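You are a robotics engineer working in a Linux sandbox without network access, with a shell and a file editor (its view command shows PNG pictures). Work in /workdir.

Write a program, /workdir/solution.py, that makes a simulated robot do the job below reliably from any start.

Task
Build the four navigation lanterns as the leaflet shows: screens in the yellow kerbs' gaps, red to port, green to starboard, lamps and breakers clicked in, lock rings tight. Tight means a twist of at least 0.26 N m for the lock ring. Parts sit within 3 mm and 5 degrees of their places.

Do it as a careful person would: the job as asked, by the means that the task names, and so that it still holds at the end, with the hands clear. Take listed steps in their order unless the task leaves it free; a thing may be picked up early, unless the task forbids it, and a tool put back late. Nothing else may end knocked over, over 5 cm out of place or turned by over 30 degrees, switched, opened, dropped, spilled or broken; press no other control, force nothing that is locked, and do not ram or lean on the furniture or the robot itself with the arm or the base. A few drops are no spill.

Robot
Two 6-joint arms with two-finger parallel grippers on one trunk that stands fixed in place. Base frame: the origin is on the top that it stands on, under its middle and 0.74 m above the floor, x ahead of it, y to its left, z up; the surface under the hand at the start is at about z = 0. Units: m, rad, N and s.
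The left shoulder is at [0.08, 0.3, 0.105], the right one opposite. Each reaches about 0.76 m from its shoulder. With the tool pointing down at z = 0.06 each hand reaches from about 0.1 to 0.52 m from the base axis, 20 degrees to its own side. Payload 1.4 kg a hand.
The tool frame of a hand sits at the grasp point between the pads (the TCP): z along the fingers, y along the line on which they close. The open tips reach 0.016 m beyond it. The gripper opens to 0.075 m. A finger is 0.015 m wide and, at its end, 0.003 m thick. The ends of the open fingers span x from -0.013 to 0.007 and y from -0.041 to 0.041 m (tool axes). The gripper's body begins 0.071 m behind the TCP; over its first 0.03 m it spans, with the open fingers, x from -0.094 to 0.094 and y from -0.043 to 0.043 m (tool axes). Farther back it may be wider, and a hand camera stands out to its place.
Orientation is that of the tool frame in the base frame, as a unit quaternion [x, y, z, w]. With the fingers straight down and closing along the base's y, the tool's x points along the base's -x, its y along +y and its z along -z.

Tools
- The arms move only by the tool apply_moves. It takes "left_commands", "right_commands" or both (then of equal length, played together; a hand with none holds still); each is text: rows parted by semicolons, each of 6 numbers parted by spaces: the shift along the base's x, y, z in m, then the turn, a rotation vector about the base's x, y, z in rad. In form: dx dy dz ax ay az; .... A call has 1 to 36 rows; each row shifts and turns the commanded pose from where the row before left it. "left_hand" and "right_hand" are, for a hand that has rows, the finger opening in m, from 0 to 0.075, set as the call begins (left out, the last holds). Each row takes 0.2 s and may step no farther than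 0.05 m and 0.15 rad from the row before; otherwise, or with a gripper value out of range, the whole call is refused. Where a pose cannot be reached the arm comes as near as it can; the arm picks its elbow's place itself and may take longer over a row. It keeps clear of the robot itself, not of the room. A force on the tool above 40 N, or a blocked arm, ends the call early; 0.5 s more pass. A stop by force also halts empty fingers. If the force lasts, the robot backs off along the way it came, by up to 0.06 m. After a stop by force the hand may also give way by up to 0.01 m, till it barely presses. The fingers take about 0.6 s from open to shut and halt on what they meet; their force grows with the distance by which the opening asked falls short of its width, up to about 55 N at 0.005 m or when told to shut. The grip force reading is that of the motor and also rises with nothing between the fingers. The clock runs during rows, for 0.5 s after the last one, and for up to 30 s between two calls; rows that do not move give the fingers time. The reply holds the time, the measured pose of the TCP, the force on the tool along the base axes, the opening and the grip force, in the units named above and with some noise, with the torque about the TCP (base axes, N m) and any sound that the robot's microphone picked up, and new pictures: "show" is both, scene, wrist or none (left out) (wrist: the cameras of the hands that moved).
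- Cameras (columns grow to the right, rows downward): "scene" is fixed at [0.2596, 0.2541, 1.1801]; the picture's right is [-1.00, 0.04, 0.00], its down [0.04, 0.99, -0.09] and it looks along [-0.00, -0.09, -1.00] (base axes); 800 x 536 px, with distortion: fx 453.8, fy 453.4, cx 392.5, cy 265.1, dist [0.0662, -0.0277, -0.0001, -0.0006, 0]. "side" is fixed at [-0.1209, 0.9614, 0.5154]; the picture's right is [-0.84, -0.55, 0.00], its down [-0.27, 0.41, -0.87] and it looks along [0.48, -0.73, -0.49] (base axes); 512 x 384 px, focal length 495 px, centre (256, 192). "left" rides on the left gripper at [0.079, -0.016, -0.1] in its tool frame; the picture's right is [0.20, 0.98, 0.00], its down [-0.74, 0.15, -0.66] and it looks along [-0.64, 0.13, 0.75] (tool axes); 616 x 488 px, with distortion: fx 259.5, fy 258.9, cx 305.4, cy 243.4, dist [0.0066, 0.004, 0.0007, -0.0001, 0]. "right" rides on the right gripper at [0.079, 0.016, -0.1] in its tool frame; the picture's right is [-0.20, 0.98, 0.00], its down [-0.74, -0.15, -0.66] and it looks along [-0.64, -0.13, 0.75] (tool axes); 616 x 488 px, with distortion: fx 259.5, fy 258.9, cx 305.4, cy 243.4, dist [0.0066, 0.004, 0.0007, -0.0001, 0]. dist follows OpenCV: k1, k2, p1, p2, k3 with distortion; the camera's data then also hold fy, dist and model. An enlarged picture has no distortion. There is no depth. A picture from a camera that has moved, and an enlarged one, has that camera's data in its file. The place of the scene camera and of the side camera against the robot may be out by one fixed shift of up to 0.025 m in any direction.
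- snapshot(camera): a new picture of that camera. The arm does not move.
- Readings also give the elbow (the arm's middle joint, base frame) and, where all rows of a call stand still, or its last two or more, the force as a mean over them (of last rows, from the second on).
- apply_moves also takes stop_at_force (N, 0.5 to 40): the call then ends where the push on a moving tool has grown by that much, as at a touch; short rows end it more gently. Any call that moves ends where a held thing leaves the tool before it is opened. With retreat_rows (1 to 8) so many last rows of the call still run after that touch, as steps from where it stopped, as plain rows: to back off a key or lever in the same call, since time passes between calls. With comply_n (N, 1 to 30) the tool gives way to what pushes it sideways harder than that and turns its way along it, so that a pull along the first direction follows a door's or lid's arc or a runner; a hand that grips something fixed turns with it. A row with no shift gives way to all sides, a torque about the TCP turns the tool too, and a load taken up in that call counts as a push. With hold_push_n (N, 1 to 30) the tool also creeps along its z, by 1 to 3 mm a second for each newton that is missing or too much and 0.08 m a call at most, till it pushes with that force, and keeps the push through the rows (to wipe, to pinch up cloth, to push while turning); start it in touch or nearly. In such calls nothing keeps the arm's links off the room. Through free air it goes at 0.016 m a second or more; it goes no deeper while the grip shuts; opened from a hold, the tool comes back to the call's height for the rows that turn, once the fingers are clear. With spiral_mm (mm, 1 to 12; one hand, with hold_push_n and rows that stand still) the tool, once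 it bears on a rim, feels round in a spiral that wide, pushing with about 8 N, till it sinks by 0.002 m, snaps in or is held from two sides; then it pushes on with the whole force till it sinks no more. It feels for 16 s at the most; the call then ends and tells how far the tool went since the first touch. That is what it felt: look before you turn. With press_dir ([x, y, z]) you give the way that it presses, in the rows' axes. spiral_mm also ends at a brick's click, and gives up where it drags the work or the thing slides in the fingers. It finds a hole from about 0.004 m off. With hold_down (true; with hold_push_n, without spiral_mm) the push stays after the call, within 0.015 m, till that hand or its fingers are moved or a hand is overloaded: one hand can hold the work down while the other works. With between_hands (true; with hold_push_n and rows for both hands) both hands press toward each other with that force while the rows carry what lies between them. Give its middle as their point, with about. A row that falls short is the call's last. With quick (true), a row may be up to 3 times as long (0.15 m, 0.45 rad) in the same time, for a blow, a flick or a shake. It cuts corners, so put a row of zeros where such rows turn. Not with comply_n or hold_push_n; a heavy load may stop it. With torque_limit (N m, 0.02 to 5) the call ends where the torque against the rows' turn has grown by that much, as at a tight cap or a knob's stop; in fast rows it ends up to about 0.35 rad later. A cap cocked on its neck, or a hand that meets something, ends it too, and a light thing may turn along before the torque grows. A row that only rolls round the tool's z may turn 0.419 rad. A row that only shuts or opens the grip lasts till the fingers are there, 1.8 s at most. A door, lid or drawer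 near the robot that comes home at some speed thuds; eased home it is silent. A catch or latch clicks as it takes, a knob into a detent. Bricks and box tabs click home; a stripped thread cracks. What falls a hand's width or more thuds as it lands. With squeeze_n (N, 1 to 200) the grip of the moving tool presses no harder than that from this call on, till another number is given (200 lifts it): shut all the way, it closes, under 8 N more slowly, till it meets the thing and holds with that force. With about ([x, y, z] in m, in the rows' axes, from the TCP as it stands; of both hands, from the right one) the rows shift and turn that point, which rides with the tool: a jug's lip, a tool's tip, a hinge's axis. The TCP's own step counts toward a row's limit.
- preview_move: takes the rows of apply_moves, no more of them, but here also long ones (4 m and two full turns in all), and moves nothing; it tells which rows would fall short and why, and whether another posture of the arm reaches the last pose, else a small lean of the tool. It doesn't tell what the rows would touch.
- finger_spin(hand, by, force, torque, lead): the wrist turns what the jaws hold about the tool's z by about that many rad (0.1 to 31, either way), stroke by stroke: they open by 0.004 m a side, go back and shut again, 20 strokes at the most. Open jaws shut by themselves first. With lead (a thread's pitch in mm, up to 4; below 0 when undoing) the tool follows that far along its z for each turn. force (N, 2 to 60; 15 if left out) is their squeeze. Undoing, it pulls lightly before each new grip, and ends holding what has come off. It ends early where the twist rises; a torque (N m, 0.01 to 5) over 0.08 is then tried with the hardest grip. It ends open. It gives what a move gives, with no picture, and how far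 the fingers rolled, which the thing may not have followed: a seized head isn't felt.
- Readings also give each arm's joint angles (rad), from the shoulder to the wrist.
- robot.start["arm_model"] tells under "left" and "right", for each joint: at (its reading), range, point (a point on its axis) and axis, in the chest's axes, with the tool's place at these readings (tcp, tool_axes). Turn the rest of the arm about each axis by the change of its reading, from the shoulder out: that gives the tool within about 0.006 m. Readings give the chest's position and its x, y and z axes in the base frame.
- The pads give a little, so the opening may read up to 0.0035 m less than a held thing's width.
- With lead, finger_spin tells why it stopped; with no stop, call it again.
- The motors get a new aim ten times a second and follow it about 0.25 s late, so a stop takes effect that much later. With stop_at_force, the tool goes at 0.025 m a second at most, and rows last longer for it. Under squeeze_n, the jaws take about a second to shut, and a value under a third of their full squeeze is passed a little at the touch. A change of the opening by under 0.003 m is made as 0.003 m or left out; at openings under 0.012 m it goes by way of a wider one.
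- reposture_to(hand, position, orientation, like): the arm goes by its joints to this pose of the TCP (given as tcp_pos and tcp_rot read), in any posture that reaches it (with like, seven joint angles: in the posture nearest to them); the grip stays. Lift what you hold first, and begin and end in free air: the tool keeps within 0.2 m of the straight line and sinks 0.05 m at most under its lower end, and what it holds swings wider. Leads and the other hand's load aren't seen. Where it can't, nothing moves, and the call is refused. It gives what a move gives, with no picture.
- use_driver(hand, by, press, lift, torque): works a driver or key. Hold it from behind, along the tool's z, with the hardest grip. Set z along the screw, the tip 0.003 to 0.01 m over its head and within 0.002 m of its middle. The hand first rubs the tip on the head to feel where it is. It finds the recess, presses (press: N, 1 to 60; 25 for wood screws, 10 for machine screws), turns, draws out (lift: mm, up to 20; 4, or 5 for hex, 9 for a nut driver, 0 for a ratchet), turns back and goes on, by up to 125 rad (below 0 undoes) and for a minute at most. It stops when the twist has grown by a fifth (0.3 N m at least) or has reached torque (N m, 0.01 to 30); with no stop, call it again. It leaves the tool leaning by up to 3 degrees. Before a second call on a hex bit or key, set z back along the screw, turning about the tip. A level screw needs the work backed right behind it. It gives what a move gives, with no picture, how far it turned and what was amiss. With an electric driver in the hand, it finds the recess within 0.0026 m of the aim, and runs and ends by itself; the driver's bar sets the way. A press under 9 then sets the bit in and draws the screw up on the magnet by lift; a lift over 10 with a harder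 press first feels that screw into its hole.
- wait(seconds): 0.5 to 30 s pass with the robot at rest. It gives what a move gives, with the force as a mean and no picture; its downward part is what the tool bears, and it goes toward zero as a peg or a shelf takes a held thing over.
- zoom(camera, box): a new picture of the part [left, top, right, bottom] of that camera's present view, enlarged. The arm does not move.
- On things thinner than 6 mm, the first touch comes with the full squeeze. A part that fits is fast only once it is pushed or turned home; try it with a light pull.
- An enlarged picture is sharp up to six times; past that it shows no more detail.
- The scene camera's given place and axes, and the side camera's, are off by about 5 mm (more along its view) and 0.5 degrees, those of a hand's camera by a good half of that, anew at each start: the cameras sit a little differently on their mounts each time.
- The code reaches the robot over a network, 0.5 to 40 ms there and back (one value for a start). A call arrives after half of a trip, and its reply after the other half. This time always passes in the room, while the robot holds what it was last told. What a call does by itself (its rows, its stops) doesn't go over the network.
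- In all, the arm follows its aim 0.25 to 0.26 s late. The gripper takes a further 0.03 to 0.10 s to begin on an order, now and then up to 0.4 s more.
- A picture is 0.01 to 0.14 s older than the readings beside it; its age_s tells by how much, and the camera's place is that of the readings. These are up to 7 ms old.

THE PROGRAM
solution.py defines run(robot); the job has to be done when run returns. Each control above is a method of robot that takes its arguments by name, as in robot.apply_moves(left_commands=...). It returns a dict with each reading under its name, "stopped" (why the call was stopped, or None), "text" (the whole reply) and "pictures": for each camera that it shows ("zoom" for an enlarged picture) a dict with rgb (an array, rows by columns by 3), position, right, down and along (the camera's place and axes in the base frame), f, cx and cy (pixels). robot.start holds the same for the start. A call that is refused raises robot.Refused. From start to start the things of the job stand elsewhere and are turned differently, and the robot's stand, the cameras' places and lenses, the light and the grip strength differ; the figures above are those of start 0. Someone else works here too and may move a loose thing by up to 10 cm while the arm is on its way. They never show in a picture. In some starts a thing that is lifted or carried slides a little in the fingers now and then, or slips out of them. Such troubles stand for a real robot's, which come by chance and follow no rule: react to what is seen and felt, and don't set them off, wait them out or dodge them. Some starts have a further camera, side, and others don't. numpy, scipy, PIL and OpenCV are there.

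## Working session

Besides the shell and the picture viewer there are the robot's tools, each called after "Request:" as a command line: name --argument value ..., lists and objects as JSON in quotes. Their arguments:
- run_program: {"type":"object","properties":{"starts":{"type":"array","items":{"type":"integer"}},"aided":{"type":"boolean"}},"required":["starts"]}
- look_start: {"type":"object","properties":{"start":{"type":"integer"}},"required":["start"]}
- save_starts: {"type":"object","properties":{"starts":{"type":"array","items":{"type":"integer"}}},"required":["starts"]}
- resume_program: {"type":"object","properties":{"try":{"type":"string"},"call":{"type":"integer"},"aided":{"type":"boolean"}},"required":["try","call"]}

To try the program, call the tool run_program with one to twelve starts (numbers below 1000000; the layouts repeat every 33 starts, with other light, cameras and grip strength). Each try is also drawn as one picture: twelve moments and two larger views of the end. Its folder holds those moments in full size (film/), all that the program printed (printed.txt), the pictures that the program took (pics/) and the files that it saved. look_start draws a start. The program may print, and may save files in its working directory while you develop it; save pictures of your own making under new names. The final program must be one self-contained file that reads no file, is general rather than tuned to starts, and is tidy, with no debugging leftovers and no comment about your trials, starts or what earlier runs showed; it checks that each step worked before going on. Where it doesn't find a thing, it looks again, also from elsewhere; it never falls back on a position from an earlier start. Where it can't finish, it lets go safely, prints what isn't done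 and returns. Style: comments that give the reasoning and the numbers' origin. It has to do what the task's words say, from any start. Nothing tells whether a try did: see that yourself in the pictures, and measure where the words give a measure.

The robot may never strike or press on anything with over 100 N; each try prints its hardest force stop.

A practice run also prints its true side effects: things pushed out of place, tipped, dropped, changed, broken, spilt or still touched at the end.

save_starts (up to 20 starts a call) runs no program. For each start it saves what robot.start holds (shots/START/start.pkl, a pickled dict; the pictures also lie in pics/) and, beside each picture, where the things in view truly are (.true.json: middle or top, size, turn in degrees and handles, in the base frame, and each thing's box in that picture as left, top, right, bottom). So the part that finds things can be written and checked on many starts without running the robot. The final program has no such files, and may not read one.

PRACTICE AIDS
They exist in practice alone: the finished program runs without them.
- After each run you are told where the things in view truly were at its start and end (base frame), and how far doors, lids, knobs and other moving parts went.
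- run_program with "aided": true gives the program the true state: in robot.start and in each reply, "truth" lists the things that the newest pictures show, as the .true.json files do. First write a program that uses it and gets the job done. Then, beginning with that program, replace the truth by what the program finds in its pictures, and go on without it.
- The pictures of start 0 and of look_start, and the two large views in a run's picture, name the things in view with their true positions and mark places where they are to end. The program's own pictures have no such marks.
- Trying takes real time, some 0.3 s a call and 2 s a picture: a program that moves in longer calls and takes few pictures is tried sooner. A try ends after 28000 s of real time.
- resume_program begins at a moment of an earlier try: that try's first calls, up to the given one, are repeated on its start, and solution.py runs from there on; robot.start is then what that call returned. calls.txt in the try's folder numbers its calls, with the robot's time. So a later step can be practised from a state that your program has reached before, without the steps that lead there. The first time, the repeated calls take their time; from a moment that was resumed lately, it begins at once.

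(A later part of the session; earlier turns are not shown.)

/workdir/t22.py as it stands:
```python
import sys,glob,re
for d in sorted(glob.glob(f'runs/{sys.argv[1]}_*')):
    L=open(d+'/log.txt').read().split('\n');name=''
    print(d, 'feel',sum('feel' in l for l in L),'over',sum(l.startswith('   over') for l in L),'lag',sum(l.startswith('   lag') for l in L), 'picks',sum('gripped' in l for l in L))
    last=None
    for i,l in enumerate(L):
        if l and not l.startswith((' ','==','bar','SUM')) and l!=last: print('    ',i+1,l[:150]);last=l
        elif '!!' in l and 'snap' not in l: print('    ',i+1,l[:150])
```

Request:
run_program --starts '[146,122,84,147,33,34,35,36,37,39,40,43]'

```text
start 146: the program did not end by itself; ended at 7334 s after 57107 calls; force stops 1, the hardest at 40 N; side effects: nav screen2 on the floor; nav breaker0 is still touched; picture: runs/026_start146/film.png
truly, at the start (base frame, m): wide light screen middle [0.453, 0.579, 0.018], turned -69.0 degrees; red lantern lens middle [0.048, 0.103, 0.025], turned 86.0 degrees; narrow light screen middle [0.384, 0.327, 0.018], turned 56.0 degrees; clear lantern lens middle [0.146, -0.19, 0.025], turned -33.0 degrees; medium light screen middle [0.627, 0.407, 0.018], turned 108.0 degrees; clear lantern lens middle [0.359, -0.047, 0.025], turned 80.0 degrees; wide light screen middle [0.406, 0.371, 0.018], turned -120.0 degrees; green lantern lens middle [0.274, -0.089, 0.025], turned 32.0 degrees; lantern lamp middle [0.302, 0.346, 0.009], turned -95.0 degrees; lock ring middle [0.477, 0.037, 0.007], turned -177.0 degrees; three amp blade breaker middle [0.127, -0.03, 0.022], turned -118.0 degrees; lantern lamp middle [0.661, 0.22, 0.009], turned -170.0 degrees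; lock ring middle [0.765, 0.226, 0.007], turned 153.0 degrees; ten amp blade breaker middle [0.169, 0.05, 0.022], turned -118.0 degrees; lantern lamp middle [0.576, 0.203, 0.009], turned -87.0 degrees; lock ring middle [0.718, 0.421, 0.007], turned -74.0 degrees
truly, at the end (base frame, m): wide light screen middle [0.505, 0.247, 0.054], turned -169.0 degrees; red lantern lens middle [0.508, 0.248, 0.061], turned -53.0 degrees; narrow light screen middle [0.436, 0.192, 0.054], turned 136.0 degrees; clear lantern lens middle [0.146, -0.19, 0.025], turned -33.0 degrees; medium light screen middle [-0.398, 0.959, -0.728], turned -65.0 degrees; clear lantern lens middle [0.445, 0.184, 0.061], turned 81.0 degrees; wide light screen middle [0.318, 0.061, 0.054], turned 79.0 degrees; green lantern lens middle [0.318, 0.058, 0.061], turned 82.0 degrees; lantern lamp middle [0.445, 0.185, 0.047], turned 79.0 degrees; lock ring middle [0.508, 0.248, 0.036], turned 126.0 degrees; three amp blade breaker middle [0.255, -0.073, 0.034], turned 135.0 degrees; lantern lamp middle [0.317, 0.057, 0.047], turned 52.0 degrees; lock ring middle [0.317, 0.057, 0.036], turned 132.0 degrees; ten amp blade breaker middle [0.405, 0.224, 0.039], turned -137.0 degrees; lantern lamp middle [0.381, 0.121, 0.047], turned 102.0 degrees; lock ring middle [0.718, 0.421, 0.007], turned -74.0 degrees

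start 122: the program ran to its end; ended at 2067 s after 1376 calls; force stops 0; side effects: none; picture: runs/026_start122/film.png
truly, at the start (base frame, m): wide light screen middle [0.26, 0.768, 0.018], turned 80.0 degrees; red lantern lens middle [0.467, -0.095, 0.025], turned 155.0 degrees; narrow light screen middle [0.489, 0.714, 0.018], turned -36.0 degrees; clear lantern lens middle [0.337, -0.211, 0.025], turned -156.0 degrees; medium light screen middle [0.429, 0.27, 0.018], turned -86.0 degrees; clear lantern lens middle [0.125, -0.126, 0.025], turned 110.0 degrees; wide light screen middle [0.144, 0.362, 0.018], turned -13.0 degrees; green lantern lens middle [0.439, 0.159, 0.025], turned 137.0 degrees; lantern lamp middle [0.043, 0.556, 0.009], turned -8.0 degrees; lock ring middle [0.422, 0.34, 0.007], turned 164.0 degrees; three amp blade breaker middle [0.243, -0.085, 0.022], turned -96.0 degrees; lantern lamp middle [0.365, 0.712, 0.009], turned 153.0 degrees; lock ring middle [0.097, 0.71, 0.007], turned -129.0 degrees; ten amp blade breaker middle [0.253, 0.005, 0.022], turned -96.0 degrees; lantern lamp middle [0.199, 0.329, 0.009], turned 157.0 degrees; lock ring middle [0.484, 0.636, 0.007], turned 39.0 degrees
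truly, at the end (base frame, m): wide light screen middle [0.333, 0.382, 0.054], turned -124.0 degrees; red lantern lens middle [0.334, 0.385, 0.061], turned -134.0 degrees; narrow light screen middle [0.323, 0.295, 0.054], turned 180.0 degrees; clear lantern lens middle [0.334, 0.204, 0.061], turned -39.0 degrees; medium light screen middle [0.34, 0.204, 0.054], turned 0.0 degrees; clear lantern lens middle [0.334, 0.295, 0.061], turned -145.0 degrees; wide light screen middle [0.331, 0.118, 0.054], turned 123.0 degrees; green lantern lens middle [0.334, 0.115, 0.061], turned 154.0 degrees; lantern lamp middle [0.334, 0.385, 0.047], turned 109.0 degrees; lock ring middle [0.334, 0.385, 0.036], turned 153.0 degrees; three amp blade breaker middle [0.278, 0.115, 0.039], turned -90.0 degrees; lantern lamp middle [0.334, 0.295, 0.047], turned 145.0 degrees; lock ring middle [0.334, 0.205, 0.036], turned 130.0 degrees; ten amp blade breaker middle [0.278, 0.295, 0.039], turned -93.0 degrees; lantern lamp middle [0.334, 0.205, 0.047], turned -136.0 degrees; lock ring middle [0.334, 0.115, 0.036], turned -63.0 degrees
All four lanterns are built.

start 84: the program ran to its end; ended at 1915 s after 1309 calls; force stops 0; side effects: none; picture: runs/026_start84/film.png
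truly, at the start (base frame, m): wide light screen middle [0.178, -0.048, 0.018], turned -38.0 degrees; red lantern lens middle [0.071, -0.1, 0.025], turned -171.0 degrees; narrow light screen middle [0.473, 0.34, 0.018], turned -99.0 degrees; clear lantern lens middle [0.437, -0.255, 0.025], turned -99.0 degrees; medium light screen middle [0.56, 0.36, 0.018], turned 129.0 degrees; clear lantern lens middle [0.263, -0.5, 0.025], turned -27.0 degrees; wide light screen middle [0.255, 0.601, 0.018], turned -53.0 degrees; green lantern lens middle [0.165, -0.121, 0.025], turned 130.0 degrees; lantern lamp middle [0.422, 0.221, 0.009], turned 143.0 degrees; lock ring middle [0.421, 0.06, 0.007], turned 37.0 degrees; three amp blade breaker middle [0.23, -0.349, 0.022], turned -92.0 degrees; lantern lamp middle [0.166, 0.416, 0.009], turned 106.0 degrees; lock ring middle [0.408, 0.316, 0.007], turned 91.0 degrees; ten amp blade breaker middle [0.233, -0.259, 0.022], turned -92.0 degrees; lantern lamp middle [0.127, 0.098, 0.009], turned -21.0 degrees; lock ring middle [0.39, 0.429, 0.007], turned 9.0 degrees
truly, at the end (base frame, m): wide light screen middle [0.332, 0.182, 0.054], turned -124.0 degrees; red lantern lens middle [0.334, 0.184, 0.061], turned -116.0 degrees; narrow light screen middle [0.324, 0.094, 0.054], turned 180.0 degrees; clear lantern lens middle [0.333, 0.095, 0.061], turned -8.0 degrees; medium light screen middle [0.339, 0.005, 0.054], turned -1.0 degrees; clear lantern lens middle [0.334, 0.004, 0.061], turned 18.0 degrees; wide light screen middle [0.332, -0.083, 0.054], turned 124.0 degrees; green lantern lens middle [0.334, -0.085, 0.061], turned 103.0 degrees; lantern lamp middle [0.334, 0.005, 0.047], turned -142.0 degrees; lock ring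 middle [0.334, 0.095, 0.036], turned 71.0 degrees; three amp blade breaker middle [0.278, -0.085, 0.039], turned -91.0 degrees; lantern lamp middle [0.334, 0.095, 0.047], turned 73.0 degrees; lock ring middle [0.334, 0.185, 0.036], turned 65.0 degrees; ten amp blade breaker middle [0.278, 0.095, 0.039], turned -90.0 degrees; lantern lamp middle [0.334, 0.185, 0.047], turned -128.0 degrees; lock ring middle [0.334, -0.085, 0.036], turned -104.0 degrees
All four lanterns are built.

start 147: the program ran to its end; ended at 2263 s after 1488 calls; force stops 0; side effects: none; picture: runs/026_start147/film.png
truly, at the start (base frame, m): wide light screen middle [0.363, 0.215, 0.018], turned 103.0 degrees; red lantern lens middle [0.617, -0.36, 0.025], turned 151.0 degrees; narrow light screen middle [-0.066, 0.086, 0.018], turned 58.0 degrees; clear lantern lens middle [0.648, -0.247, 0.025], turned 50.0 degrees; medium light screen middle [0.531, -0.074, 0.018], turned -44.0 degrees; clear lantern lens middle [0.59, -0.182, 0.025], turned -59.0 degrees; wide light screen middle [0.196, -0.165, 0.018], turned -103.0 degrees; green lantern lens middle [0.779, -0.224, 0.025], turned -147.0 degrees; lantern lamp middle [0.29, 0.045, 0.009], turned 79.0 degrees; lock ring middle [0.414, -0.032, 0.007], turned -37.0 degrees; three amp blade breaker middle [0.422, -0.462, 0.022], turned -21.0 degrees; lantern lamp middle [0.294, 0.149, 0.009], turned -84.0 degrees; lock ring middle [0.137, 0.129, 0.007], turned -1.0 degrees; ten amp blade breaker middle [0.337, -0.431, 0.022], turned -21.0 degrees; lantern lamp middle [0.0, 0.175, 0.009], turned 131.0 degrees; lock ring middle [0.221, 0.351, 0.007], turned 100.0 degrees
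truly, at the end (base frame, m): wide light screen middle [0.505, -0.247, 0.054], turned 169.0 degrees; red lantern lens middle [0.318, -0.057, 0.061], turned -150.0 degrees; narrow light screen middle [0.374, -0.128, 0.054], turned -135.0 degrees; clear lantern lens middle [0.445, -0.185, 0.061], turned 109.0 degrees; medium light screen middle [0.449, -0.181, 0.054], turned 45.0 degrees; clear lantern lens middle [0.382, -0.121, 0.061], turned -58.0 degrees; wide light screen middle [0.318, -0.06, 0.054], turned -80.0 degrees; green lantern lens middle [0.509, -0.248, 0.061], turned 172.0 degrees; lantern lamp middle [0.381, -0.121, 0.047], turned -90.0 degrees; lock ring middle [0.317, -0.057, 0.036], turned -95.0 degrees; three amp blade breaker middle [0.469, -0.288, 0.039], turned -43.0 degrees; lantern lamp middle [0.317, -0.057, 0.047], turned 27.0 degrees; lock ring middle [0.381, -0.121, 0.036], turned 51.0 degrees; ten amp blade breaker middle [0.342, -0.161, 0.039], turned 135.0 degrees; lantern lamp middle [0.508, -0.248, 0.047], turned 14.0 degrees; lock ring middle [0.508, -0.248, 0.036], turned -126.0 degrees
All four lanterns are built.

start 33: the program ran to its end; ended at 2071 s after 1391 calls; force stops 0; side effects: none; picture: runs/026_start33/film.png
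truly, at the start (base frame, m): wide light screen middle [0.436, 0.162, 0.018], turned -22.0 degrees; red lantern lens middle [0.078, -0.13, 0.025], turned -29.0 degrees; narrow light screen middle [0.336, 0.421, 0.018], turned 101.0 degrees; clear lantern lens middle [0.168, -0.327, 0.025], turned -142.0 degrees; medium light screen middle [0.452, 0.262, 0.018], turned -5.0 degrees; clear lantern lens middle [0.426, -0.107, 0.025], turned 179.0 degrees; wide light screen middle [0.536, 0.557, 0.018], turned -36.0 degrees; green lantern lens middle [0.535, -0.146, 0.025], turned -108.0 degrees; lantern lamp middle [0.424, 0.316, 0.009], turned -1.0 degrees; lock ring middle [0.148, 0.157, 0.007], turned -25.0 degrees; three amp blade breaker middle [0.291, -0.354, 0.022], turned -107.0 degrees; lantern lamp middle [0.517, 0.427, 0.009], turned -28.0 degrees; lock ring middle [0.224, 0.564, 0.007], turned 78.0 degrees; ten amp blade breaker middle [0.317, -0.268, 0.022], turned -107.0 degrees; lantern lamp middle [0.34, 0.369, 0.009], turned -29.0 degrees; lock ring middle [0.395, 0.541, 0.007], turned 125.0 degrees
truly, at the end (base frame, m): wide light screen middle [0.331, 0.181, 0.054], turned -124.0 degrees; red lantern lens middle [0.334, 0.184, 0.061], turned -62.0 degrees; narrow light screen middle [0.323, 0.095, 0.054], turned 179.0 degrees; clear lantern lens middle [0.334, 0.004, 0.061], turned 67.0 degrees; medium light screen middle [0.34, 0.005, 0.054], turned 0.0 degrees; clear lantern lens middle [0.335, 0.095, 0.061], turned -107.0 degrees; wide light screen middle [0.332, -0.082, 0.054], turned 123.0 degrees; green lantern lens middle [0.334, -0.086, 0.061], turned 61.0 degrees; lantern lamp middle [0.334, -0.085, 0.047], turned 90.0 degrees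; lock ring middle [0.334, 0.185, 0.036], turned -22.0 degrees; three amp blade breaker middle [0.278, -0.085, 0.039], turned -90.0 degrees; lantern lamp middle [0.334, 0.185, 0.047], turned 72.0 degrees; lock ring middle [0.334, -0.085, 0.036], turned -158.0 degrees; ten amp blade breaker middle [0.278, 0.095, 0.039], turned -90.0 degrees; lantern lamp middle [0.334, 0.005, 0.047], turned -169.0 degrees; lock ring middle [0.334, 0.095, 0.036], turned 70.0 degrees
All four lanterns are built.

start 34: the program ran to its end; ended at 1922 s after 1366 calls; force stops 0; side effects: none; picture: runs/026_start34/film.png
truly, at the start (base frame, m): wide light screen middle [0.171, -0.169, 0.018], turned -53.0 degrees; red lantern lens middle [0.463, -0.578, 0.025], turned -164.0 degrees; narrow light screen middle [0.321, -0.002, 0.018], turned 118.0 degrees; clear lantern lens middle [0.163, -0.251, 0.025], turned 149.0 degrees; medium light screen middle [0.376, -0.036, 0.018], turned 136.0 degrees; clear lantern lens middle [0.422, -0.297, 0.025], turned -133.0 degrees; wide light screen middle [0.426, -0.105, 0.018], turned 125.0 degrees; green lantern lens middle [0.409, -0.486, 0.025], turned -121.0 degrees; lantern lamp middle [0.415, -0.17, 0.009], turned -86.0 degrees; lock ring middle [0.558, 0.137, 0.007], turned -163.0 degrees; three amp blade breaker middle [0.119, -0.504, 0.022], turned -119.0 degrees; lantern lamp middle [0.45, 0.14, 0.009], turned -33.0 degrees; lock ring middle [0.448, 0.058, 0.007], turned 168.0 degrees; ten amp blade breaker middle [0.164, -0.425, 0.022], turned -119.0 degrees; lantern lamp middle [0.502, 0.209, 0.009], turned -1.0 degrees; lock ring middle [0.324, 0.291, 0.007], turned -56.0 degrees
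truly, at the end (base frame, m): wide light screen middle [0.332, -0.382, 0.054], turned 124.0 degrees; red lantern lens middle [0.333, -0.115, 0.061], turned 131.0 degrees; narrow light screen middle [0.322, -0.206, 0.054], turned -180.0 degrees; clear lantern lens middle [0.335, -0.295, 0.061], turned 162.0 degrees; medium light screen middle [0.339, -0.296, 0.054], turned 0.0 degrees; clear lantern lens middle [0.334, -0.205, 0.061], turned -133.0 degrees; wide light screen middle [0.331, -0.119, 0.054], turned -123.0 degrees; green lantern lens middle [0.334, -0.385, 0.061], turned -148.0 degrees; lantern lamp middle [0.334, -0.385, 0.047], turned 117.0 degrees; lock ring middle [0.334, -0.385, 0.036], turned 24.0 degrees; three amp blade breaker middle [0.278, -0.115, 0.039], turned -91.0 degrees; lantern lamp middle [0.334, -0.115, 0.047], turned 139.0 degrees; lock ring middle [0.334, -0.115, 0.036], turned -9.0 degrees; ten amp blade breaker middle [0.278, -0.205, 0.039], turned 92.0 degrees; lantern lamp middle [0.334, -0.205, 0.047], turned 131.0 degrees; lock ring middle [0.334, -0.295, 0.036], turned 100.0 degrees
All four lanterns are built.

start 35: the program ran to its end; ended at 2148 s after 1432 calls; force stops 0; side effects: none; picture: runs/026_start35/film.png
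truly, at the start (base frame, m): wide light screen middle [0.321, 0.63, 0.018], turned -87.0 degrees; red lantern lens middle [0.146, 0.232, 0.025], turned 37.0 degrees; narrow light screen middle [0.362, 0.767, 0.018], turned -66.0 degrees; clear lantern lens middle [0.428, 0.195, 0.025], turned -47.0 degrees; medium light screen middle [0.125, 0.444, 0.018], turned 124.0 degrees; clear lantern lens middle [0.393, -0.078, 0.025], turned 48.0 degrees; wide light screen middle [0.121, 0.642, 0.018], turned -143.0 degrees; green lantern lens middle [0.222, -0.273, 0.025], turned -167.0 degrees; lantern lamp middle [0.441, 0.426, 0.009], turned 28.0 degrees; lock ring middle [0.435, 0.346, 0.007], turned -1.0 degrees; three amp blade breaker middle [0.186, -0.022, 0.022], turned -73.0 degrees; lantern lamp middle [0.167, 0.385, 0.009], turned 8.0 degrees; lock ring middle [0.378, 0.511, 0.007], turned 19.0 degrees; ten amp blade breaker middle [0.159, 0.064, 0.022], turned -73.0 degrees; lantern lamp middle [0.403, 0.642, 0.009], turned 28.0 degrees; lock ring middle [0.531, 0.718, 0.007], turned 83.0 degrees
truly, at the end (base frame, m): wide light screen middle [0.333, 0.381, 0.054], turned -124.0 degrees; red lantern lens middle [0.334, 0.385, 0.061], turned 169.0 degrees; narrow light screen middle [0.324, 0.295, 0.054], turned 180.0 degrees; clear lantern lens middle [0.334, 0.295, 0.061], turned -48.0 degrees; medium light screen middle [0.34, 0.205, 0.054], turned 0.0 degrees; clear lantern lens middle [0.334, 0.204, 0.061], turned -57.0 degrees; wide light screen middle [0.332, 0.117, 0.054], turned 123.0 degrees; green lantern lens middle [0.334, 0.114, 0.061], turned 179.0 degrees; lantern lamp middle [0.334, 0.295, 0.047], turned 121.0 degrees; lock ring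 middle [0.334, 0.295, 0.036], turned 65.0 degrees; three amp blade breaker middle [0.278, 0.115, 0.039], turned -91.0 degrees; lantern lamp middle [0.334, 0.205, 0.047], turned 75.0 degrees; lock ring middle [0.334, 0.385, 0.036], turned -5.0 degrees; ten amp blade breaker middle [0.278, 0.295, 0.039], turned -91.0 degrees; lantern lamp middle [0.334, 0.115, 0.047], turned 88.0 degrees; lock ring middle [0.334, 0.115, 0.036], turned 72.0 degrees
All four lanterns are built.

start 36: the program ran to its end; ended at 2153 s after 1419 calls; force stops 0; side effects: none; picture: runs/026_start36/film.png
truly, at the start (base frame, m): wide light screen middle [0.452, -0.075, 0.018], turned 1.0 degrees; red lantern lens middle [0.461, -0.497, 0.025], turned -156.0 degrees; narrow light screen middle [0.077, -0.121, 0.018], turned -145.0 degrees; clear lantern lens middle [0.166, -0.645, 0.025], turned -12.0 degrees; medium light screen middle [0.226, 0.376, 0.018], turned -71.0 degrees; clear lantern lens middle [0.363, -0.421, 0.025], turned 123.0 degrees; wide light screen middle [0.447, 0.123, 0.018], turned 52.0 degrees; green lantern lens middle [0.446, -0.209, 0.025], turned 145.0 degrees; lantern lamp middle [0.41, 0.37, 0.009], turned 26.0 degrees; lock ring middle [0.147, -0.121, 0.007], turned -165.0 degrees; three amp blade breaker middle [0.278, -0.499, 0.022], turned -78.0 degrees; lantern lamp middle [0.11, 0.18, 0.009], turned -180.0 degrees; lock ring middle [0.559, 0.284, 0.007], turned 147.0 degrees; ten amp blade breaker middle [0.259, -0.411, 0.022], turned -78.0 degrees; lantern lamp middle [0.397, -0.047, 0.009], turned 149.0 degrees; lock ring middle [0.362, 0.151, 0.007], turned -17.0 degrees
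truly, at the end (base frame, m): wide light screen middle [0.332, -0.282, 0.054], turned 123.0 degrees; red lantern lens middle [0.334, -0.016, 0.061], turned -70.0 degrees; narrow light screen middle [0.323, -0.106, 0.054], turned 179.0 degrees; clear lantern lens middle [0.334, -0.195, 0.061], turned 64.0 degrees; medium light screen middle [0.338, -0.195, 0.054], turned 1.0 degrees; clear lantern lens middle [0.333, -0.105, 0.061], turned 139.0 degrees; wide light screen middle [0.333, -0.019, 0.054], turned -125.0 degrees; green lantern lens middle [0.334, -0.285, 0.061], turned 164.0 degrees; lantern lamp middle [0.334, -0.195, 0.047], turned 92.0 degrees; lock ring middle [0.334, -0.105, 0.036], turned -160.0 degrees; three amp blade breaker middle [0.278, -0.285, 0.039], turned -90.0 degrees; lantern lamp middle [0.334, -0.285, 0.047], turned -94.0 degrees; lock ring middle [0.334, -0.285, 0.036], turned 77.0 degrees; ten amp blade breaker middle [0.278, -0.105, 0.039], turned -90.0 degrees; lantern lamp middle [0.334, -0.015, 0.047], turned 166.0 degrees; lock ring middle [0.334, -0.015, 0.036], turned -56.0 degrees
All four lanterns are built.

start 37: the program ran to its end; ended at 1869 s after 1283 calls; force stops 0; side effects: none; picture: runs/026_start37/film.png
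truly, at the start (base frame, m): wide light screen middle [0.393, 0.252, 0.018], turned 147.0 degrees; red lantern lens middle [0.179, -0.216, 0.025], turned 43.0 degrees; narrow light screen middle [0.34, 0.299, 0.018], turned -153.0 degrees; clear lantern lens middle [0.512, -0.505, 0.025], turned 65.0 degrees; medium light screen middle [0.427, 0.384, 0.018], turned -171.0 degrees; clear lantern lens middle [0.419, -0.52, 0.025], turned -176.0 degrees; wide light screen middle [0.456, 0.192, 0.018], turned 160.0 degrees; green lantern lens middle [0.404, -0.422, 0.025], turned -42.0 degrees; lantern lamp middle [0.339, 0.217, 0.009], turned -87.0 degrees; lock ring middle [0.428, 0.09, 0.007], turned -3.0 degrees; three amp blade breaker middle [0.23, -0.462, 0.022], turned -99.0 degrees; lantern lamp middle [0.165, 0.111, 0.009], turned 81.0 degrees; lock ring middle [0.434, -0.03, 0.007], turned 170.0 degrees; ten amp blade breaker middle [0.243, -0.373, 0.022], turned -99.0 degrees; lantern lamp middle [0.083, -0.143, 0.009], turned 121.0 degrees; lock ring middle [0.325, 0.131, 0.007], turned 110.0 degrees
truly, at the end (base frame, m): wide light screen middle [0.332, -0.019, 0.054], turned -125.0 degrees; red lantern lens middle [0.334, -0.015, 0.061], turned 99.0 degrees; narrow light screen middle [0.323, -0.105, 0.054], turned 178.0 degrees; clear lantern lens middle [0.334, -0.196, 0.061], turned 65.0 degrees; medium light screen middle [0.34, -0.196, 0.054], turned 0.0 degrees; clear lantern lens middle [0.334, -0.105, 0.061], turned -163.0 degrees; wide light screen middle [0.332, -0.282, 0.054], turned 123.0 degrees; green lantern lens middle [0.334, -0.285, 0.061], turned 7.0 degrees; lantern lamp middle [0.334, -0.195, 0.047], turned 150.0 degrees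; lock ring middle [0.334, -0.285, 0.036], turned 90.0 degrees; three amp blade breaker middle [0.278, -0.285, 0.039], turned -88.0 degrees; lantern lamp middle [0.334, -0.015, 0.047], turned 120.0 degrees; lock ring middle [0.334, -0.105, 0.036], turned 131.0 degrees; ten amp blade breaker middle [0.278, -0.105, 0.039], turned -91.0 degrees; lantern lamp middle [0.334, -0.285, 0.047], turned 146.0 degrees; lock ring middle [0.334, -0.015, 0.036], turned -34.0 degrees
All four lanterns are built.

start 39: the program ran to its end; ended at 2128 s after 1507 calls; force stops 0; side effects: none; picture: runs/026_start39/film.png
truly, at the start (base frame, m): wide light screen middle [0.117, 0.128, 0.018], turned -111.0 degrees; red lantern lens middle [0.08, -0.544, 0.025], turned 73.0 degrees; narrow light screen middle [0.363, 0.087, 0.018], turned 84.0 degrees; clear lantern lens middle [0.464, -0.609, 0.025], turned 113.0 degrees; medium light screen middle [0.208, 0.336, 0.018], turned -64.0 degrees; clear lantern lens middle [0.513, -0.522, 0.025], turned 75.0 degrees; wide light screen middle [0.303, 0.177, 0.018], turned 29.0 degrees; green lantern lens middle [0.136, -0.151, 0.025], turned 56.0 degrees; lantern lamp middle [0.267, 0.412, 0.009], turned -35.0 degrees; lock ring middle [0.437, 0.181, 0.007], turned 136.0 degrees; three amp blade breaker middle [0.307, -0.547, 0.022], turned -112.0 degrees; lantern lamp middle [0.288, 0.257, 0.009], turned 112.0 degrees; lock ring middle [0.102, 0.044, 0.007], turned 8.0 degrees; ten amp blade breaker middle [0.34, -0.464, 0.022], turned -112.0 degrees; lantern lamp middle [0.557, 0.337, 0.009], turned 75.0 degrees; lock ring middle [0.442, 0.274, 0.007], turned -104.0 degrees
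truly, at the end (base frame, m): wide light screen middle [0.332, -0.019, 0.054], turned -124.0 degrees; red lantern lens middle [0.334, -0.015, 0.061], turned -140.0 degrees; narrow light screen middle [0.323, -0.106, 0.054], turned -180.0 degrees; clear lantern lens middle [0.334, -0.195, 0.061], turned 144.0 degrees; medium light screen middle [0.339, -0.196, 0.054], turned 0.0 degrees; clear lantern lens middle [0.333, -0.105, 0.061], turned 104.0 degrees; green lantern lens middle [0.334, -0.286, 0.061], turned 45.0 degrees; lantern lamp middle [0.334, -0.015, 0.047], turned 77.0 degrees; lock ring middle [0.334, -0.105, 0.036], turned 66.0 degrees; three amp blade breaker middle [0.278, -0.285, 0.039], turned -90.0 degrees; lantern lamp middle [0.334, -0.195, 0.047], turned -89.0 degrees; lock ring middle [0.334, -0.015, 0.036], turned 42.0 degrees; ten amp blade breaker middle [0.278, -0.105, 0.039], turned -90.0 degrees; lock ring middle [0.334, -0.285, 0.036], turned 0.0 degrees; five amp blade breaker middle [0.278, -0.195, 0.039], turned -91.0 degrees; lantern lamp middle [0.334, -0.105, 0.047], turned 100.0 degrees
All four lanterns are built.

start 40: the program ran to its end; ended at 2085 s after 1382 calls; force stops 0; side effects: none; picture: runs/026_start40/film.png
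truly, at the start (base frame, m): wide light screen middle [0.115, 0.082, 0.018], turned -56.0 degrees; red lantern lens middle [0.359, -0.774, 0.025], turned -111.0 degrees; narrow light screen middle [0.315, 0.111, 0.018], turned 9.0 degrees; clear lantern lens middle [0.088, -0.482, 0.025], turned -131.0 degrees; medium light screen middle [0.128, -0.113, 0.018], turned 179.0 degrees; clear lantern lens middle [0.4, -0.523, 0.025], turned 80.0 degrees; wide light screen middle [0.22, 0.223, 0.018], turned -19.0 degrees; green lantern lens middle [0.456, -0.298, 0.025], turned 113.0 degrees; lantern lamp middle [0.367, -0.05, 0.009], turned -34.0 degrees; lock ring middle [0.373, 0.117, 0.007], turned 86.0 degrees; three amp blade breaker middle [0.243, -0.606, 0.022], turned -77.0 degrees; lantern lamp middle [0.449, -0.029, 0.009], turned -149.0 degrees; lock ring middle [0.298, 0.253, 0.007], turned 57.0 degrees; ten amp blade breaker middle [0.223, -0.518, 0.022], turned -77.0 degrees; lantern lamp middle [0.18, -0.139, 0.009], turned 26.0 degrees; lock ring middle [0.462, 0.215, 0.007], turned -84.0 degrees
truly, at the end (base frame, m): wide light screen middle [0.331, -0.117, 0.054], turned -123.0 degrees; red lantern lens middle [0.333, -0.115, 0.061], turned -147.0 degrees; narrow light screen middle [0.323, -0.206, 0.054], turned -180.0 degrees; clear lantern lens middle [0.334, -0.296, 0.061], turned -42.0 degrees; medium light screen middle [0.339, -0.295, 0.054], turned 1.0 degrees; clear lantern lens middle [0.334, -0.205, 0.061], turned 126.0 degrees; wide light screen middle [0.332, -0.383, 0.054], turned 125.0 degrees; green lantern lens middle [0.335, -0.385, 0.061], turned -123.0 degrees; lantern lamp middle [0.334, -0.295, 0.047], turned -56.0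 degrees; lock ring middle [0.334, -0.115, 0.036], turned -121.0 degrees; three amp blade breaker middle [0.278, -0.385, 0.039], turned -89.0 degrees; lantern lamp middle [0.334, -0.385, 0.047], turned 68.0 degrees; lock ring middle [0.334, -0.295, 0.036], turned -90.0 degrees; ten amp blade breaker middle [0.278, -0.205, 0.039], turned -88.0 degrees; lantern lamp middle [0.334, -0.205, 0.047], turned 106.0 degrees; lock ring middle [0.334, -0.385, 0.036], turned -109.0 degrees
All four lanterns are built.

start 43: the program ran to its end; ended at 2178 s after 1461 calls; force stops 0; side effects: none; picture: runs/026_start43/film.png
truly, at the start (base frame, m): wide light screen middle [0.151, -0.2, 0.018], turned 61.0 degrees; red lantern lens middle [0.392, -0.49, 0.025], turned 54.0 degrees; narrow light screen middle [0.145, -0.121, 0.018], turned 93.0 degrees; clear lantern lens middle [0.451, -0.31, 0.025], turned 66.0 degrees; medium light screen middle [0.281, 0.295, 0.018], turned 85.0 degrees; clear lantern lens middle [0.522, -0.56, 0.025], turned 105.0 degrees; wide light screen middle [0.458, 0.061, 0.018], turned -133.0 degrees; green lantern lens middle [0.444, -0.627, 0.025], turned -66.0 degrees; lantern lamp middle [0.3, 0.204, 0.009], turned 131.0 degrees; lock ring middle [0.459, -0.141, 0.007], turned -43.0 degrees; three amp blade breaker middle [0.249, -0.618, 0.022], turned -112.0 degrees; lantern lamp middle [0.338, 0.028, 0.009], turned -10.0 degrees; lock ring middle [0.493, -0.013, 0.007], turned 101.0 degrees; ten amp blade breaker middle [0.282, -0.535, 0.022], turned -112.0 degrees; lantern lamp middle [0.107, 0.162, 0.009], turned -56.0 degrees; lock ring middle [0.573, 0.144, 0.007], turned 145.0 degrees
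truly, at the end (base frame, m): red lantern lens middle [0.334, -0.116, 0.061], turned 137.0 degrees; narrow light screen middle [0.323, -0.205, 0.054], turned 179.0 degrees; clear lantern lens middle [0.335, -0.205, 0.061], turned 65.0 degrees; medium light screen middle [0.34, -0.296, 0.054], turned 0.0 degrees; clear lantern lens middle [0.333, -0.295, 0.061], turned 164.0 degrees; green lantern lens middle [0.334, -0.385, 0.061], turned 13.0 degrees; lantern lamp middle [0.334, -0.385, 0.047], turned -30.0 degrees; lock ring middle [0.334, -0.115, 0.036], turned -111.0 degrees; three amp blade breaker middle [0.278, -0.385, 0.039], turned -93.0 degrees; lantern lamp middle [0.334, -0.115, 0.047], turned 55.0 degrees; lock ring middle [0.334, -0.295, 0.036], turned 42.0 degrees; ten amp blade breaker middle [0.278, -0.205, 0.039], turned -90.0 degrees; lantern lamp middle [0.334, -0.205, 0.047], turned 14.0 degrees; lock ring middle [0.334, -0.385, 0.036], turned -65.0 degrees; five amp blade breaker middle [0.278, -0.295, 0.039], turned -90.0 degrees; lantern lamp middle [0.334, -0.295, 0.047], turned -101.0 degrees
All four lanterns are built.
```

```bash
cd /workdir && mkdir -p src_026 && cp src/* src_026/ && wc -l runs/026_start146/log.txt runs/026_start146/calls.txt; grep -n -v "^ " runs/026_start146/log.txt | cut -c1-170 | head -90; awk '{print $4}' runs/026_start146/calls.txt | sort | uniq -c
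```

```text
   1169 runs/026_start146/log.txt
  57107 runs/026_start146/calls.txt
  58276 total
1:bar [410.0 161.6  16.8  -0.0   0.0 -44.8] 0.96
2:bar [410.0 161.7   0.0  -0.0   0.0 -44.8] 0.96
31:== port lamp t=114 cpu=19
58:port lamp: the part does not click in
59:== masthead lamp t=242 cpu=42
89:== stern lamp t=382 cpu=67
120:== starboard lamp t=514 cpu=82
159:== port lamp t=662 cpu=90
168:port lamp: the part does not click in
169:== port lamp t=683 cpu=90
178:port lamp: the part does not click in
179:== port lamp t=709 cpu=91
184:== port wide screen t=724 cpu=91
238:port wide screen: the part does not go in
242:== masthead narrow screen t=980 cpu=120
263:== stern medium screen t=1059 cpu=125
274:stern medium screen: the grey medium screen is not where it was
301:== starboard wide screen t=1281 cpu=217
315:== port wide screen t=1332 cpu=217
346:== stern medium screen t=1457 cpu=231
347:stern medium screen: the part is not to be seen
373:== stern medium screen t=1620 cpu=306
374:stern medium screen: the part is not to be seen
400:== stern medium screen t=1825 cpu=402
401:stern medium screen: the part is not to be seen
425:== stern medium screen t=2024 cpu=491
426:stern medium screen: the part is not to be seen
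450:== stern medium screen t=2215 cpu=570
451:stern medium screen: the part is not to be seen
475:== port lens t=2388 cpu=645
491:== masthead lens t=2445 cpu=646
507:== starboard lens t=2490 cpu=647
522:== port lock ring t=2529 cpu=648
579:== masthead lock ring t=2696 cpu=650
640:== starboard lock ring t=2898 cpu=655
702:== port breaker t=3109 cpu=668
720:== masthead breaker t=3161 cpu=669
740:== stern breaker t=3216 cpu=670
759:== starboard breaker t=3266 cpu=670
803:starboard breaker: the part does not go in
806:the right arm stopped: stopped in row 4 (right hand): the force on the tool passed its limit at 40 N (the readings are from after the stop); the commanded pose is now
807:the right arm has no free way there
808:the right arm has no free way there
809:the right arm has no free way there
810:the right arm has no free way there
811:the purple breaker is not held in a way that lets it be put there
812:the right arm has no free way there
813:the right arm has no free way there
814:the right arm has no free way there
815:the right arm has no free way there
816:the purple breaker is not held in a way that lets it be put there
817:the right arm has no free way there
818:the right arm has no free way there
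819:the right arm has no free way there
820:the right arm has no free way there
821:the purple breaker is not held in a way that lets it be put there
828:== starboard breaker t=3558 cpu=818
829:starboard breaker: the part is not to be seen
830:the right arm has no free way there
831:the right arm has no free way there
832:the right arm has no free way there
833:the right arm has no free way there
834:the purple breaker is not held in a way that lets it be put there
835:the right arm has no free way there
836:the right arm has no free way there
837:the right arm has no free way there
838:the right arm has no free way there
839:the purple breaker is not held in a way that lets it be put there
840:the right arm has no free way there
841:the right arm has no free way there
842:the right arm has no free way there
843:the right arm has no free way there
844:the purple breaker is not held in a way that lets it be put there
845:the right arm has no free way there
846:the right arm has no free way there
847:the right arm has no free way there
848:the right arm has no free way there
849:the purple breaker is not held in a way that lets it be put there
855:== starboard breaker t=3848 cpu=986
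856:starboard breaker: the part is not to be seen
857:the right arm has no free way there
858:the right arm has no free way there
859:the right arm has no free way there
860:the right arm has no free way there
861:the purple breaker is not held in a way that lets it be put there
862:the right arm has no free way there
863:the right arm has no free way there
864:the right arm has no free way there
865:the right arm has no free way there
866:the purple breaker is not held in a way that lets it be put there
   1323 apply_moves
  54544 preview_move
    281 snapshot
    959 zoom
```

```bash
cd /workdir && sed -n '184,278p' runs/026_start146/log.txt | cut -c1-190
```

```text
== port wide screen t=724 cpu=91
   black wide screen 0.91 [402.6 380.0  18.0] [('L', 35, 35, 34, 0.0, 14.0, 505, 257)]
   locate #75 c408 0.99 156 [-0.0  0.5 -0.9 -0.2 -0.2  0.3] 
   at grip [ 0.8 -0.6  0.7  0.0  0.1 -0.2]
   gripped 33.0 of 33.7 14.8
   lag left [ 1.7  3.0  5.4 -0.0 -0.2  0.4]
   hold #76 c415 0.95 129 [ 0.2  0.1 -0.5 -0.5 -2.6  0.1] 
   sight #77 c417 0.86 152 [ 0.2 -0.4 -0.5  0.0  0.1 -0.2] 
   over [-0.3 -0.7  2.5  0.1  0.2 -0.2]
   down 0.4 [ 0.6 -0.1  5.4 -0.2 -0.5 -0.2]
   feel 0 [ 3.2  1.0 -0.2  0.1 -0.9  0.5]
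   feel 2 [ 3.3  1.1  0.2  0.3 -0.8  0.6]
   feel 4 [ 3.4 -0.1  0.0  0.6 -0.8  0.2]
   feel 6 [ 2.4 -0.9 -0.2  0.1 -0.7  0.0]
   hold #78 c431 0.94 129 [ 0.1 -0.0 -0.1  0.1 -0.0  0.1] 
   sight #79 c433 0.86 152 [ 0.4  0.5 -0.1  0.0  0.1  0.1] 
   over [-0.7 -1.2 -2.2 -0.1  0.1  0.1]
   down 0.4 [ 2.2 -1.6  5.2 -0.1 -0.6 -0.2]
   feel 0 [ 2.5  0.4  0.0  0.0 -0.3 -0.0]
   feel 2 [ 2.7  0.9  0.2  0.3 -0.3  0.3]
   feel 4 [ 2.5 -0.1  0.0  0.3 -0.2 -0.1]
   feel 6 [ 2.4 -0.3  0.2 -0.1 -0.2 -0.4]
   hold #80 c447 0.95 129 [ 0.1  0.0 -0.1  0.1  0.1  0.2] 
   sight #81 c449 0.86 152 [-0.0 -0.4 -0.1  0.0  0.1 -0.0] 
   over [ 0.1 -0.1 -0.6 -0.2  0.0  0.2]
   down 0.4 [ 2.8 -0.3  5.7 -0.1 -0.7 -0.1]
   feel 0 [ 3.7 -1.3 -0.4  0.2 -0.5  0.1]
   feel 2 [ 3.9 -0.9 -0.4  0.2 -0.4  0.2]
   feel 4 [ 3.6 -1.4 -0.2  0.3 -0.5 -0.2]
   feel 6 [ 3.4 -0.1 -0.5  0.1 -0.3 -0.1]
   hold #82 c460 0.93 129 [0.0 0.0 0.0 0.1 0.1 0.1] 
   sight #83 c462 0.86 153 [ 0.2  0.6 -0.0  0.0  0.0  0.1] 
   over [-0.1 -0.3  0.3  0.1 -0.1 -0.1]
   down 0.4 [ 0.2 -1.6  6.0 -0.2 -0.3 -0.3]
   feel 0 [ 3.1 -0.5 -0.7 -0.2 -0.9  0.1]
   feel 2 [ 2.6 -0.6 -0.6 -0.1 -0.7  0.5]
   feel 4 [ 2.3 -2.6 -0.7 -0.1 -0.7 -0.4]
   feel 6 [ 1.8 -1.8 -0.7 -0.1 -0.8 -0.3]
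   hold #84 c475 0.94 130 [ 0.1  0.0 -0.1  0.0  0.1 -0.0] 
   sight #85 c477 0.86 150 [-0.2 -0.6  0.3  0.0  0.1 -0.0] 
   over [ 0.4  0.1  0.4  0.0 -0.1  0.0]
   down 0.4 [ 0.4 -0.9  5.3 -0.1 -0.4 -0.2]
   feel 0 [ 1.1 -1.5  0.3  0.1 -0.2  0.4]
   feel 2 [ 1.3  0.4 -0.3  0.1 -0.2  0.5]
   feel 4 [ 1.2  0.2 -0.1  0.2 -0.4 -0.3]
   feel 6 [ 0.9 -1.0 -0.4  0.2 -0.3 -0.2]
   hold #86 c491 0.93 130 [ 0.0 -0.0  0.0 -0.1  0.1 -0.0] 
   sight #87 c493 0.86 153 [ 0.1 -0.2 -0.2 -0.0 -0.0 -0.0] 
   over [-0.8  0.0 -1.0 -0.2  0.1 -0.1]
   down 0.4 [ 2.5 -0.3  5.6 -0.1 -0.7 -0.1]
   feel 0 [ 2.6  0.1 -0.3  0.2 -0.4  0.1]
   feel 2 [ 2.7  0.2 -0.4  0.3 -0.4  0.4]
   feel 4 [ 2.5 -0.2 -0.0  0.3 -0.5 -0.3]
   feel 6 [ 2.3 -2.2 -0.4  0.2 -0.3 -0.4]
port wide screen: the part does not go in
   lag left [-1.7 -4.1  3.6  0.2  0.7  0.3]
   hold #88 c508 0.96 133 [ 1.1  0.0  1.4  0.6 -1.6  0.9] 
   set down [ 0.8  0.1 -0.7 -0.0 -0.2 -0.3]
== masthead narrow screen t=980 cpu=120
   blue narrow screen 0.88 [380.6 336.0  18.0] [('L', 6, 6, 31, 0.0, 6.8, 359, 334), ('L', 14, 14, 31, 0.0, 7.9, 441, 193)]
   locate #89 c519 0.98 156 [-0.3  0.7 -0.9  0.0 -0.1 -4.0] 
   at grip [-0.7 -0.5 -0.4  0.0  0.0 -0.1]
   gripped 30.1 of 31.1 12.5
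   hold #90 c527 0.9 122 [-0.4  0.1 -0.2  0.1  0.1  0.8] 
   set down [-0.7 -0.9 -0.6 -0.0 -0.2 -0.1]
   blue narrow screen 1.00 [360.0 345.4  18.0] [('L', 14, 14, 31, 0.0, 7.9, 441, 193)]
   locate #91 c538 0.97 115 [-0.7 -2.7 -1.1 -0.2 -0.2 -0.4] 
   at grip [ 0.3 -0.4  0.1  0.1 -0.2 -0.1]
   gripped 30.1 of 31.1 12.9
   hold #92 c546 0.95 81 [-0.1  0.3 -0.2  0.3 -0.1  0.7] 
   sight #93 c548 0.92 402 [ 0.5 -1.1 -0.4 -0.0  0.2 -0.2] 
   over [-0.6  1.5 -0.3  0.2 -0.1  0.2]
   down 0.4 [-0.3  0.3  5.0 -0.1 -0.2 -0.0]
   feel 0 [ 0.1  1.5 -5.2  0.2  0.6 -0.3]
   down -3.0 [-0.8 -0.2  0.4  0.2  0.1 -0.2]
   sight #94 c559 0.93 369 [ 0.4  1.2 -0.0  0.0  0.0  0.2] 
   hold #95 c560 0.95 81 [ 0.1 -0.0 -0.1 -0.0  0.0 -0.1] 
   in seat [-1.4  0.1  0.2  0.1  0.3 -0.4]
   seated #96 c564 1.0 115 [-1.7  0.2  0.5 -0.3 -0.3 -0.6] [0.99, 0.69, 1.0]
== stern medium screen t=1059 cpu=125
   grey medium screen 0.93 [624.3 417.0  18.0] [('L', 40, 40, 7, 2.0, 13.3, 357, 340), ('L', 6, 6, 34, 0.0, 7.5, 378, 129)]
   locate #97 c568 0.96 186 [-0.2  1.6 -1.0 -0.2  0.1  3.2] 
   at grip [-0.5 -1.5  1.6  0.2  0.1  0.0]
   gripped 6.9 of 7.0 32.2
   hold #98 c575 0.97 156 [-0.2  0.2 -0.0 -0.8 -1.4 -2.0] 
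   set down [ 1.1 -0.5 -0.2  0.2 -0.3  0.1]
   grey medium screen 1.00 [360.0 345.4  18.0] [('L', 6, 6, 34, 0.0, 7.5, 378, 129)]
   locate #99 c585 0.1 246 [-8.5  8.5  0.3  0.0 -0.0  1.5] 
   identify #100 c587 0.27 106 [ 26.1   9.0 -24.2 101.1 -41.4 101.2] ('grey medium screen', array([360.0, 345.4,  18.0]), array([100.0,   0.1]))
   survey #101 c587 left 19 19 []
stern medium screen: the grey medium screen is not where it was
   survey #102 c599 scene 19 19 []
   !! c600 heard: thud, thud, thud
   survey #103 c610 scene 19 19 []
   survey #104 c621 scene 19 19 []
```

```bash
cd /workdir && sed -n '640,660p;695,702p;759,808p' runs/026_start146/log.txt | cut -c1-190; python t22.py 026 | grep -v "no free way\|not held in a way" | tail -42 | cut -c1-150
```

```text
== starboard lock ring t=2898 cpu=655
   rake 6.9 left [747.9 236.7  13.6 631.3 192.4  19.0] [58.0 50.0 46.0 42.0 38.0 34.0 30.0] [-1.0 67.7 51.0  6.4 -5.2 89.2]
   locate #298 c1552 0.89 209 [ 3.2  2.7 -2.6 -0.2  0.2  0.0] 
   rake 28.7 left [742.7 240.1  14.6 582.5 299.7  20.7] [54.0 46.0 42.0 34.0 30.0 22.0 14.0] [-0.8 67.6 47.9 13.7 -5.0 89.0]
   survey #299 c1569 scene 19 19 []
   black lock ring 0.93 [613.0 290.3   7.1] [('L', 35, 35, 58, 0.0, 17.0, 314, 65)]
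   locate #300 c1574 0.88 302 [ 1.6 -1.6 -0.6  0.0  0.2  0.2] 
   at grip [ 0.6 -0.3 -0.5 -0.1 -0.0 -0.1]
   gripped 57.1 of 58.0 23.7
   hold #301 c1581 0.95 272 [-0.3  0.5  0.5  0.2 -0.2  0.1] 
   sight #302 c1583 0.9 166 [-0.3 -0.6  0.1  0.1  0.0 -0.1] 
   over [-0.1 -0.0  0.8  0.1  0.1  0.4]
   down 37.0 [ 0.2 -1.6 37.4 -0.5 -0.1 -0.4]
   down -3.0 [ 1.5 -1.8  3.9 -0.4 -0.1 -0.3]
   feel 0 [ 1.2 -1.9  0.1 -0.5 -0.3 -0.4]
   feel 2 [ 1.7 -1.9 -0.2 -0.2 -0.2 -0.5]
   feel 4 [ 3.2 -0.0 -3.3 -0.0 -0.3  0.0]
   sight #303 c1592 0.81 205 [ 0.8  0.4 -0.2 -0.0  0.1  0.1] 
   hold #304 c1593 0.93 165 [ 1.3 -0.0  0.6  0.2  0.0 -0.2] 
   in seat [ 0.4 -1.6 -0.1 -0.2 -0.1 -0.0]
   seated #305 c1597 0.93 189 [ 0.1 -0.3 -0.3  0.2  0.2 -0.0] [0.93, 0.43, 0.93]
   turn 660 0.14 [-1.9  2.4 -4.9  0.8  0.3  0.5] [0.6, -1.8, -0.6] 0.0571
   turn 680 0.15 [-2.0  2.3 -5.4  1.2  0.2  0.5] [-4.8, 5.7, -0.2] 0.0571
   turn 700 0.06 [-0.4  2.8 -5.1  1.4 -0.1  0.9] [-0.8, -1.8, 1.2] 0.0571
   turn 720 0.05 [ 0.4  2.3 -5.1  1.1 -0.3  0.9] [0.0, -1.5, 1.0] 0.0571
   turn 740 0.47 [-4.1 -0.2 -5.8  0.1  0.8  3.5] [-2.8, -0.6, 0.2] 0.0571
   turn 744 0.59 [-3.3 -1.2 -5.0  0.4  0.7  2.8] [5.4, -5.9, 2.2] 0.0573
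   seated #307 c1677 0.87 182 [-0.4 -0.3  0.3  0.4  0.5 -0.0] [0.87, 0.79, 0.8]
== port breaker t=3109 cpu=668
== starboard breaker t=3266 cpu=670
   purple breaker 0.76 [124.6 -22.4  22.3] [('R', 14, 14, 20, 0.0, 8.8, 275, 105)]
   locate #329 c1790 0.78 110 [-2.7  5.0 -1.9  0.1 -0.2  3.1] 
   at grip [ 0.5 -0.2  0.4  0.5 -0.2 -0.1]
   gripped 19.1 of 20.0 38.2
   hold #330 c1798 0.77 45 [-0.2  0.1  0.6  1.1  1.6  1.0] 
   sight #331 c1800 0.73 214 [ 1.6  0.5  0.3 -0.1 -0.1 -0.2] 
   over [ 0.6  0.3  2.1  0.1 -0.2 -0.1]
   down 1.5 [ 0.3 -0.2  4.2 -0.0 -0.0 -0.1]
   feel 0 [-0.1  1.1 -4.6 -0.2  0.4  0.0]
   down -3.0 [-0.1  0.2 -1.1 -0.0  0.3 -0.1]
   sight #332 c1809 0.68 181 [-0.1  0.4 -0.0  0.0 -0.0  0.1] 
   hold #333 c1810 0.52 25 [-2.5 -5.5 -2.4  1.5 33.8 -3.6] 
   in seat [ 13.2  -2.9   5.7 -21.7 -25.6   3.2]
   hold #334 c1812 0.73 21 [-0.1  5.4  3.3  0.4 -0.7  5.9] 
   sight #335 c1814 0.74 119 [ 0.0 -0.1 -0.8  0.1 -0.3 -0.2] 
   over [ 0.5  0.4  1.5  0.2 -0.2  0.2]
   down 1.5 [-2.7  1.1 10.4  0.6  0.6 -0.2]
   feel 0 [-2.5  0.8 -0.2  0.3  1.0 -0.1]
   feel 2 [-3.3  1.2 -1.3  0.1  1.0 -0.1]
   hold #336 c1824 0.0 0 [-0.0  0.0 -0.0  0.0  0.0  0.0] 
   sight #337 c1826 0.67 122 [ 0.2  0.6 -0.3 -0.2 -0.2 -0.3] 
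   over [ 0.3  0.1  0.5  0.2  0.0 -0.1]
   down 1.5 [-3.1  2.0 11.2  1.1  0.7 -0.2]
   feel 0 [-5.5  2.6 -1.7  0.1  1.2  0.0]
   feel 2 [-4.1  1.3 -1.9  0.3  1.0  0.1]
   hold #338 c1834 0.0 0 [ 0.0 -0.0 -0.0 -0.0 -0.0 -0.0] 
   sight #339 c1836 0.65 124 [-0.1  0.0 -0.1 -0.0 -0.1 -0.0] 
   over [-0.2 -0.3 -0.7 -0.4  0.1 -0.1]
   down 1.5 [-2.5  1.5 10.5  0.9  0.6 -0.1]
   feel 0 [-3.3  1.0 -0.5  0.3  1.1 -0.0]
   feel 2 [-3.3  0.9 -0.8  0.2  1.1  0.1]
   hold #340 c1846 0.0 0 [-0.0  0.0  0.0  0.0  0.0  0.0] 
   sight #341 c1848 0.68 123 [-0.4  0.3  0.1  0.1 -0.0  0.1] 
   over [ 0.3 -0.2 -0.1  0.1 -0.1 -0.0]
   down 1.5 [-1.6  0.7  9.4  0.4  0.1 -0.0]
   feel 0 [-2.2 -0.1 -1.0 -0.4  0.7 -0.1]
   feel 2 [-1.8 -0.2 -1.4 -0.2  0.5 -0.0]
   hold #342 c1856 0.0 0 [ 0.0  0.0  0.0  0.0 -0.0  0.0] 
   sight #343 c1858 0.68 123 [ 0.5 -0.5  0.2  0.1  0.1 -0.1] 
   over [ 1.5  0.5  1.7  0.2 -0.3 -0.1]
   down 1.5 [-4.0  1.9 11.6  1.2  0.9 -0.1]
   feel 0 [-4.0  1.5 -0.4  0.5  0.9  0.1]
   feel 2 [-4.3  1.8 -0.8  0.6  1.0  0.3]
starboard breaker: the part does not go in
   hold #344 c1870 0.75 72 [  1.1   0.1   1.8   1.0 -32.2  -1.8] 
   !! c1874 stopped in row 4 (right hand): the force on the tool passed its limit at 40 N (the readings are from after the stop); the commanded pose is now the measured one
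the right arm stopped: stopped in row 4 (right hand): the force on the tool passed its limit at 40 N (the readings are from after the stop); the commanded pose is now the measured one
the right arm has no free way there
the right arm has no free way there
     937 starboard breaker: the part is not to be seen
     964 stern medium screen: the part is not to be seen
     991 stern medium screen: the part is not to be seen
     1018 stern medium screen: the part is not to be seen
     1045 stern medium screen: the part is not to be seen
     1072 stern medium screen: the part is not to be seen
     1099 stern medium screen: the part is not to be seen
     1126 starboard breaker: the part is not to be seen
     1154 starboard breaker: the part is not to be seen
runs/026_start147 feel 22 over 23 lag 17 picks 30
     309 starboard lens: the green lens is not where it was
     530    !! c1107 right hand out of reach, approached as far as the arm can: row 1 (row 1: joint 4 at its end (1 is at the shoulder); short by 0.00
     531 starboard lock ring: the right arm stopped: out of reach
     652 All four lanterns are built.
runs/026_start33 feel 10 over 21 lag 3 picks 28
     130 gone: ('grey medium screen', array([0.4, 0.3, 0.0]))
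     586 All four lanterns are built.
runs/026_start34 feel 9 over 20 lag 2 picks 28
     572 All four lanterns are built.
runs/026_start35 feel 15 over 22 lag 7 picks 31
     32 port lamp: the fingers came down on something at the white lamp
     43 gone: ('red lens', array([0.1, 0.2, 0.0]))
     294 starboard lens: the green lens is not where it was
     620 All four lanterns are built.
runs/026_start36 feel 12 over 20 lag 9 picks 29
     78 gone: ('blue narrow screen', array([ 0.1, -0.1,  0.0]))
     595 All four lanterns are built.
runs/026_start37 feel 10 over 20 lag 4 picks 27
     205 gone: ('purple breaker', array([ 0.2, -0.5,  0.0]))
     569 All four lanterns are built.
runs/026_start39 feel 5 over 20 lag 1 picks 30
     144 starboard lamp: the part is not to be seen
     420 gone: ('black lock ring', array([0.4, 0.3, 0.0]))
     619 All four lanterns are built.
runs/026_start40 feel 15 over 21 lag 4 picks 31
     604 All four lanterns are built.
runs/026_start43 feel 32 over 26 lag 0 picks 29
     61 masthead lamp: the white lamp lies beyond the reach of that grip
     633 All four lanterns are built.
runs/026_start84 feel 9 over 22 lag 1 picks 27
     82 stern lamp: the white lamp is not where it was
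     575 All four lanterns are built.
```

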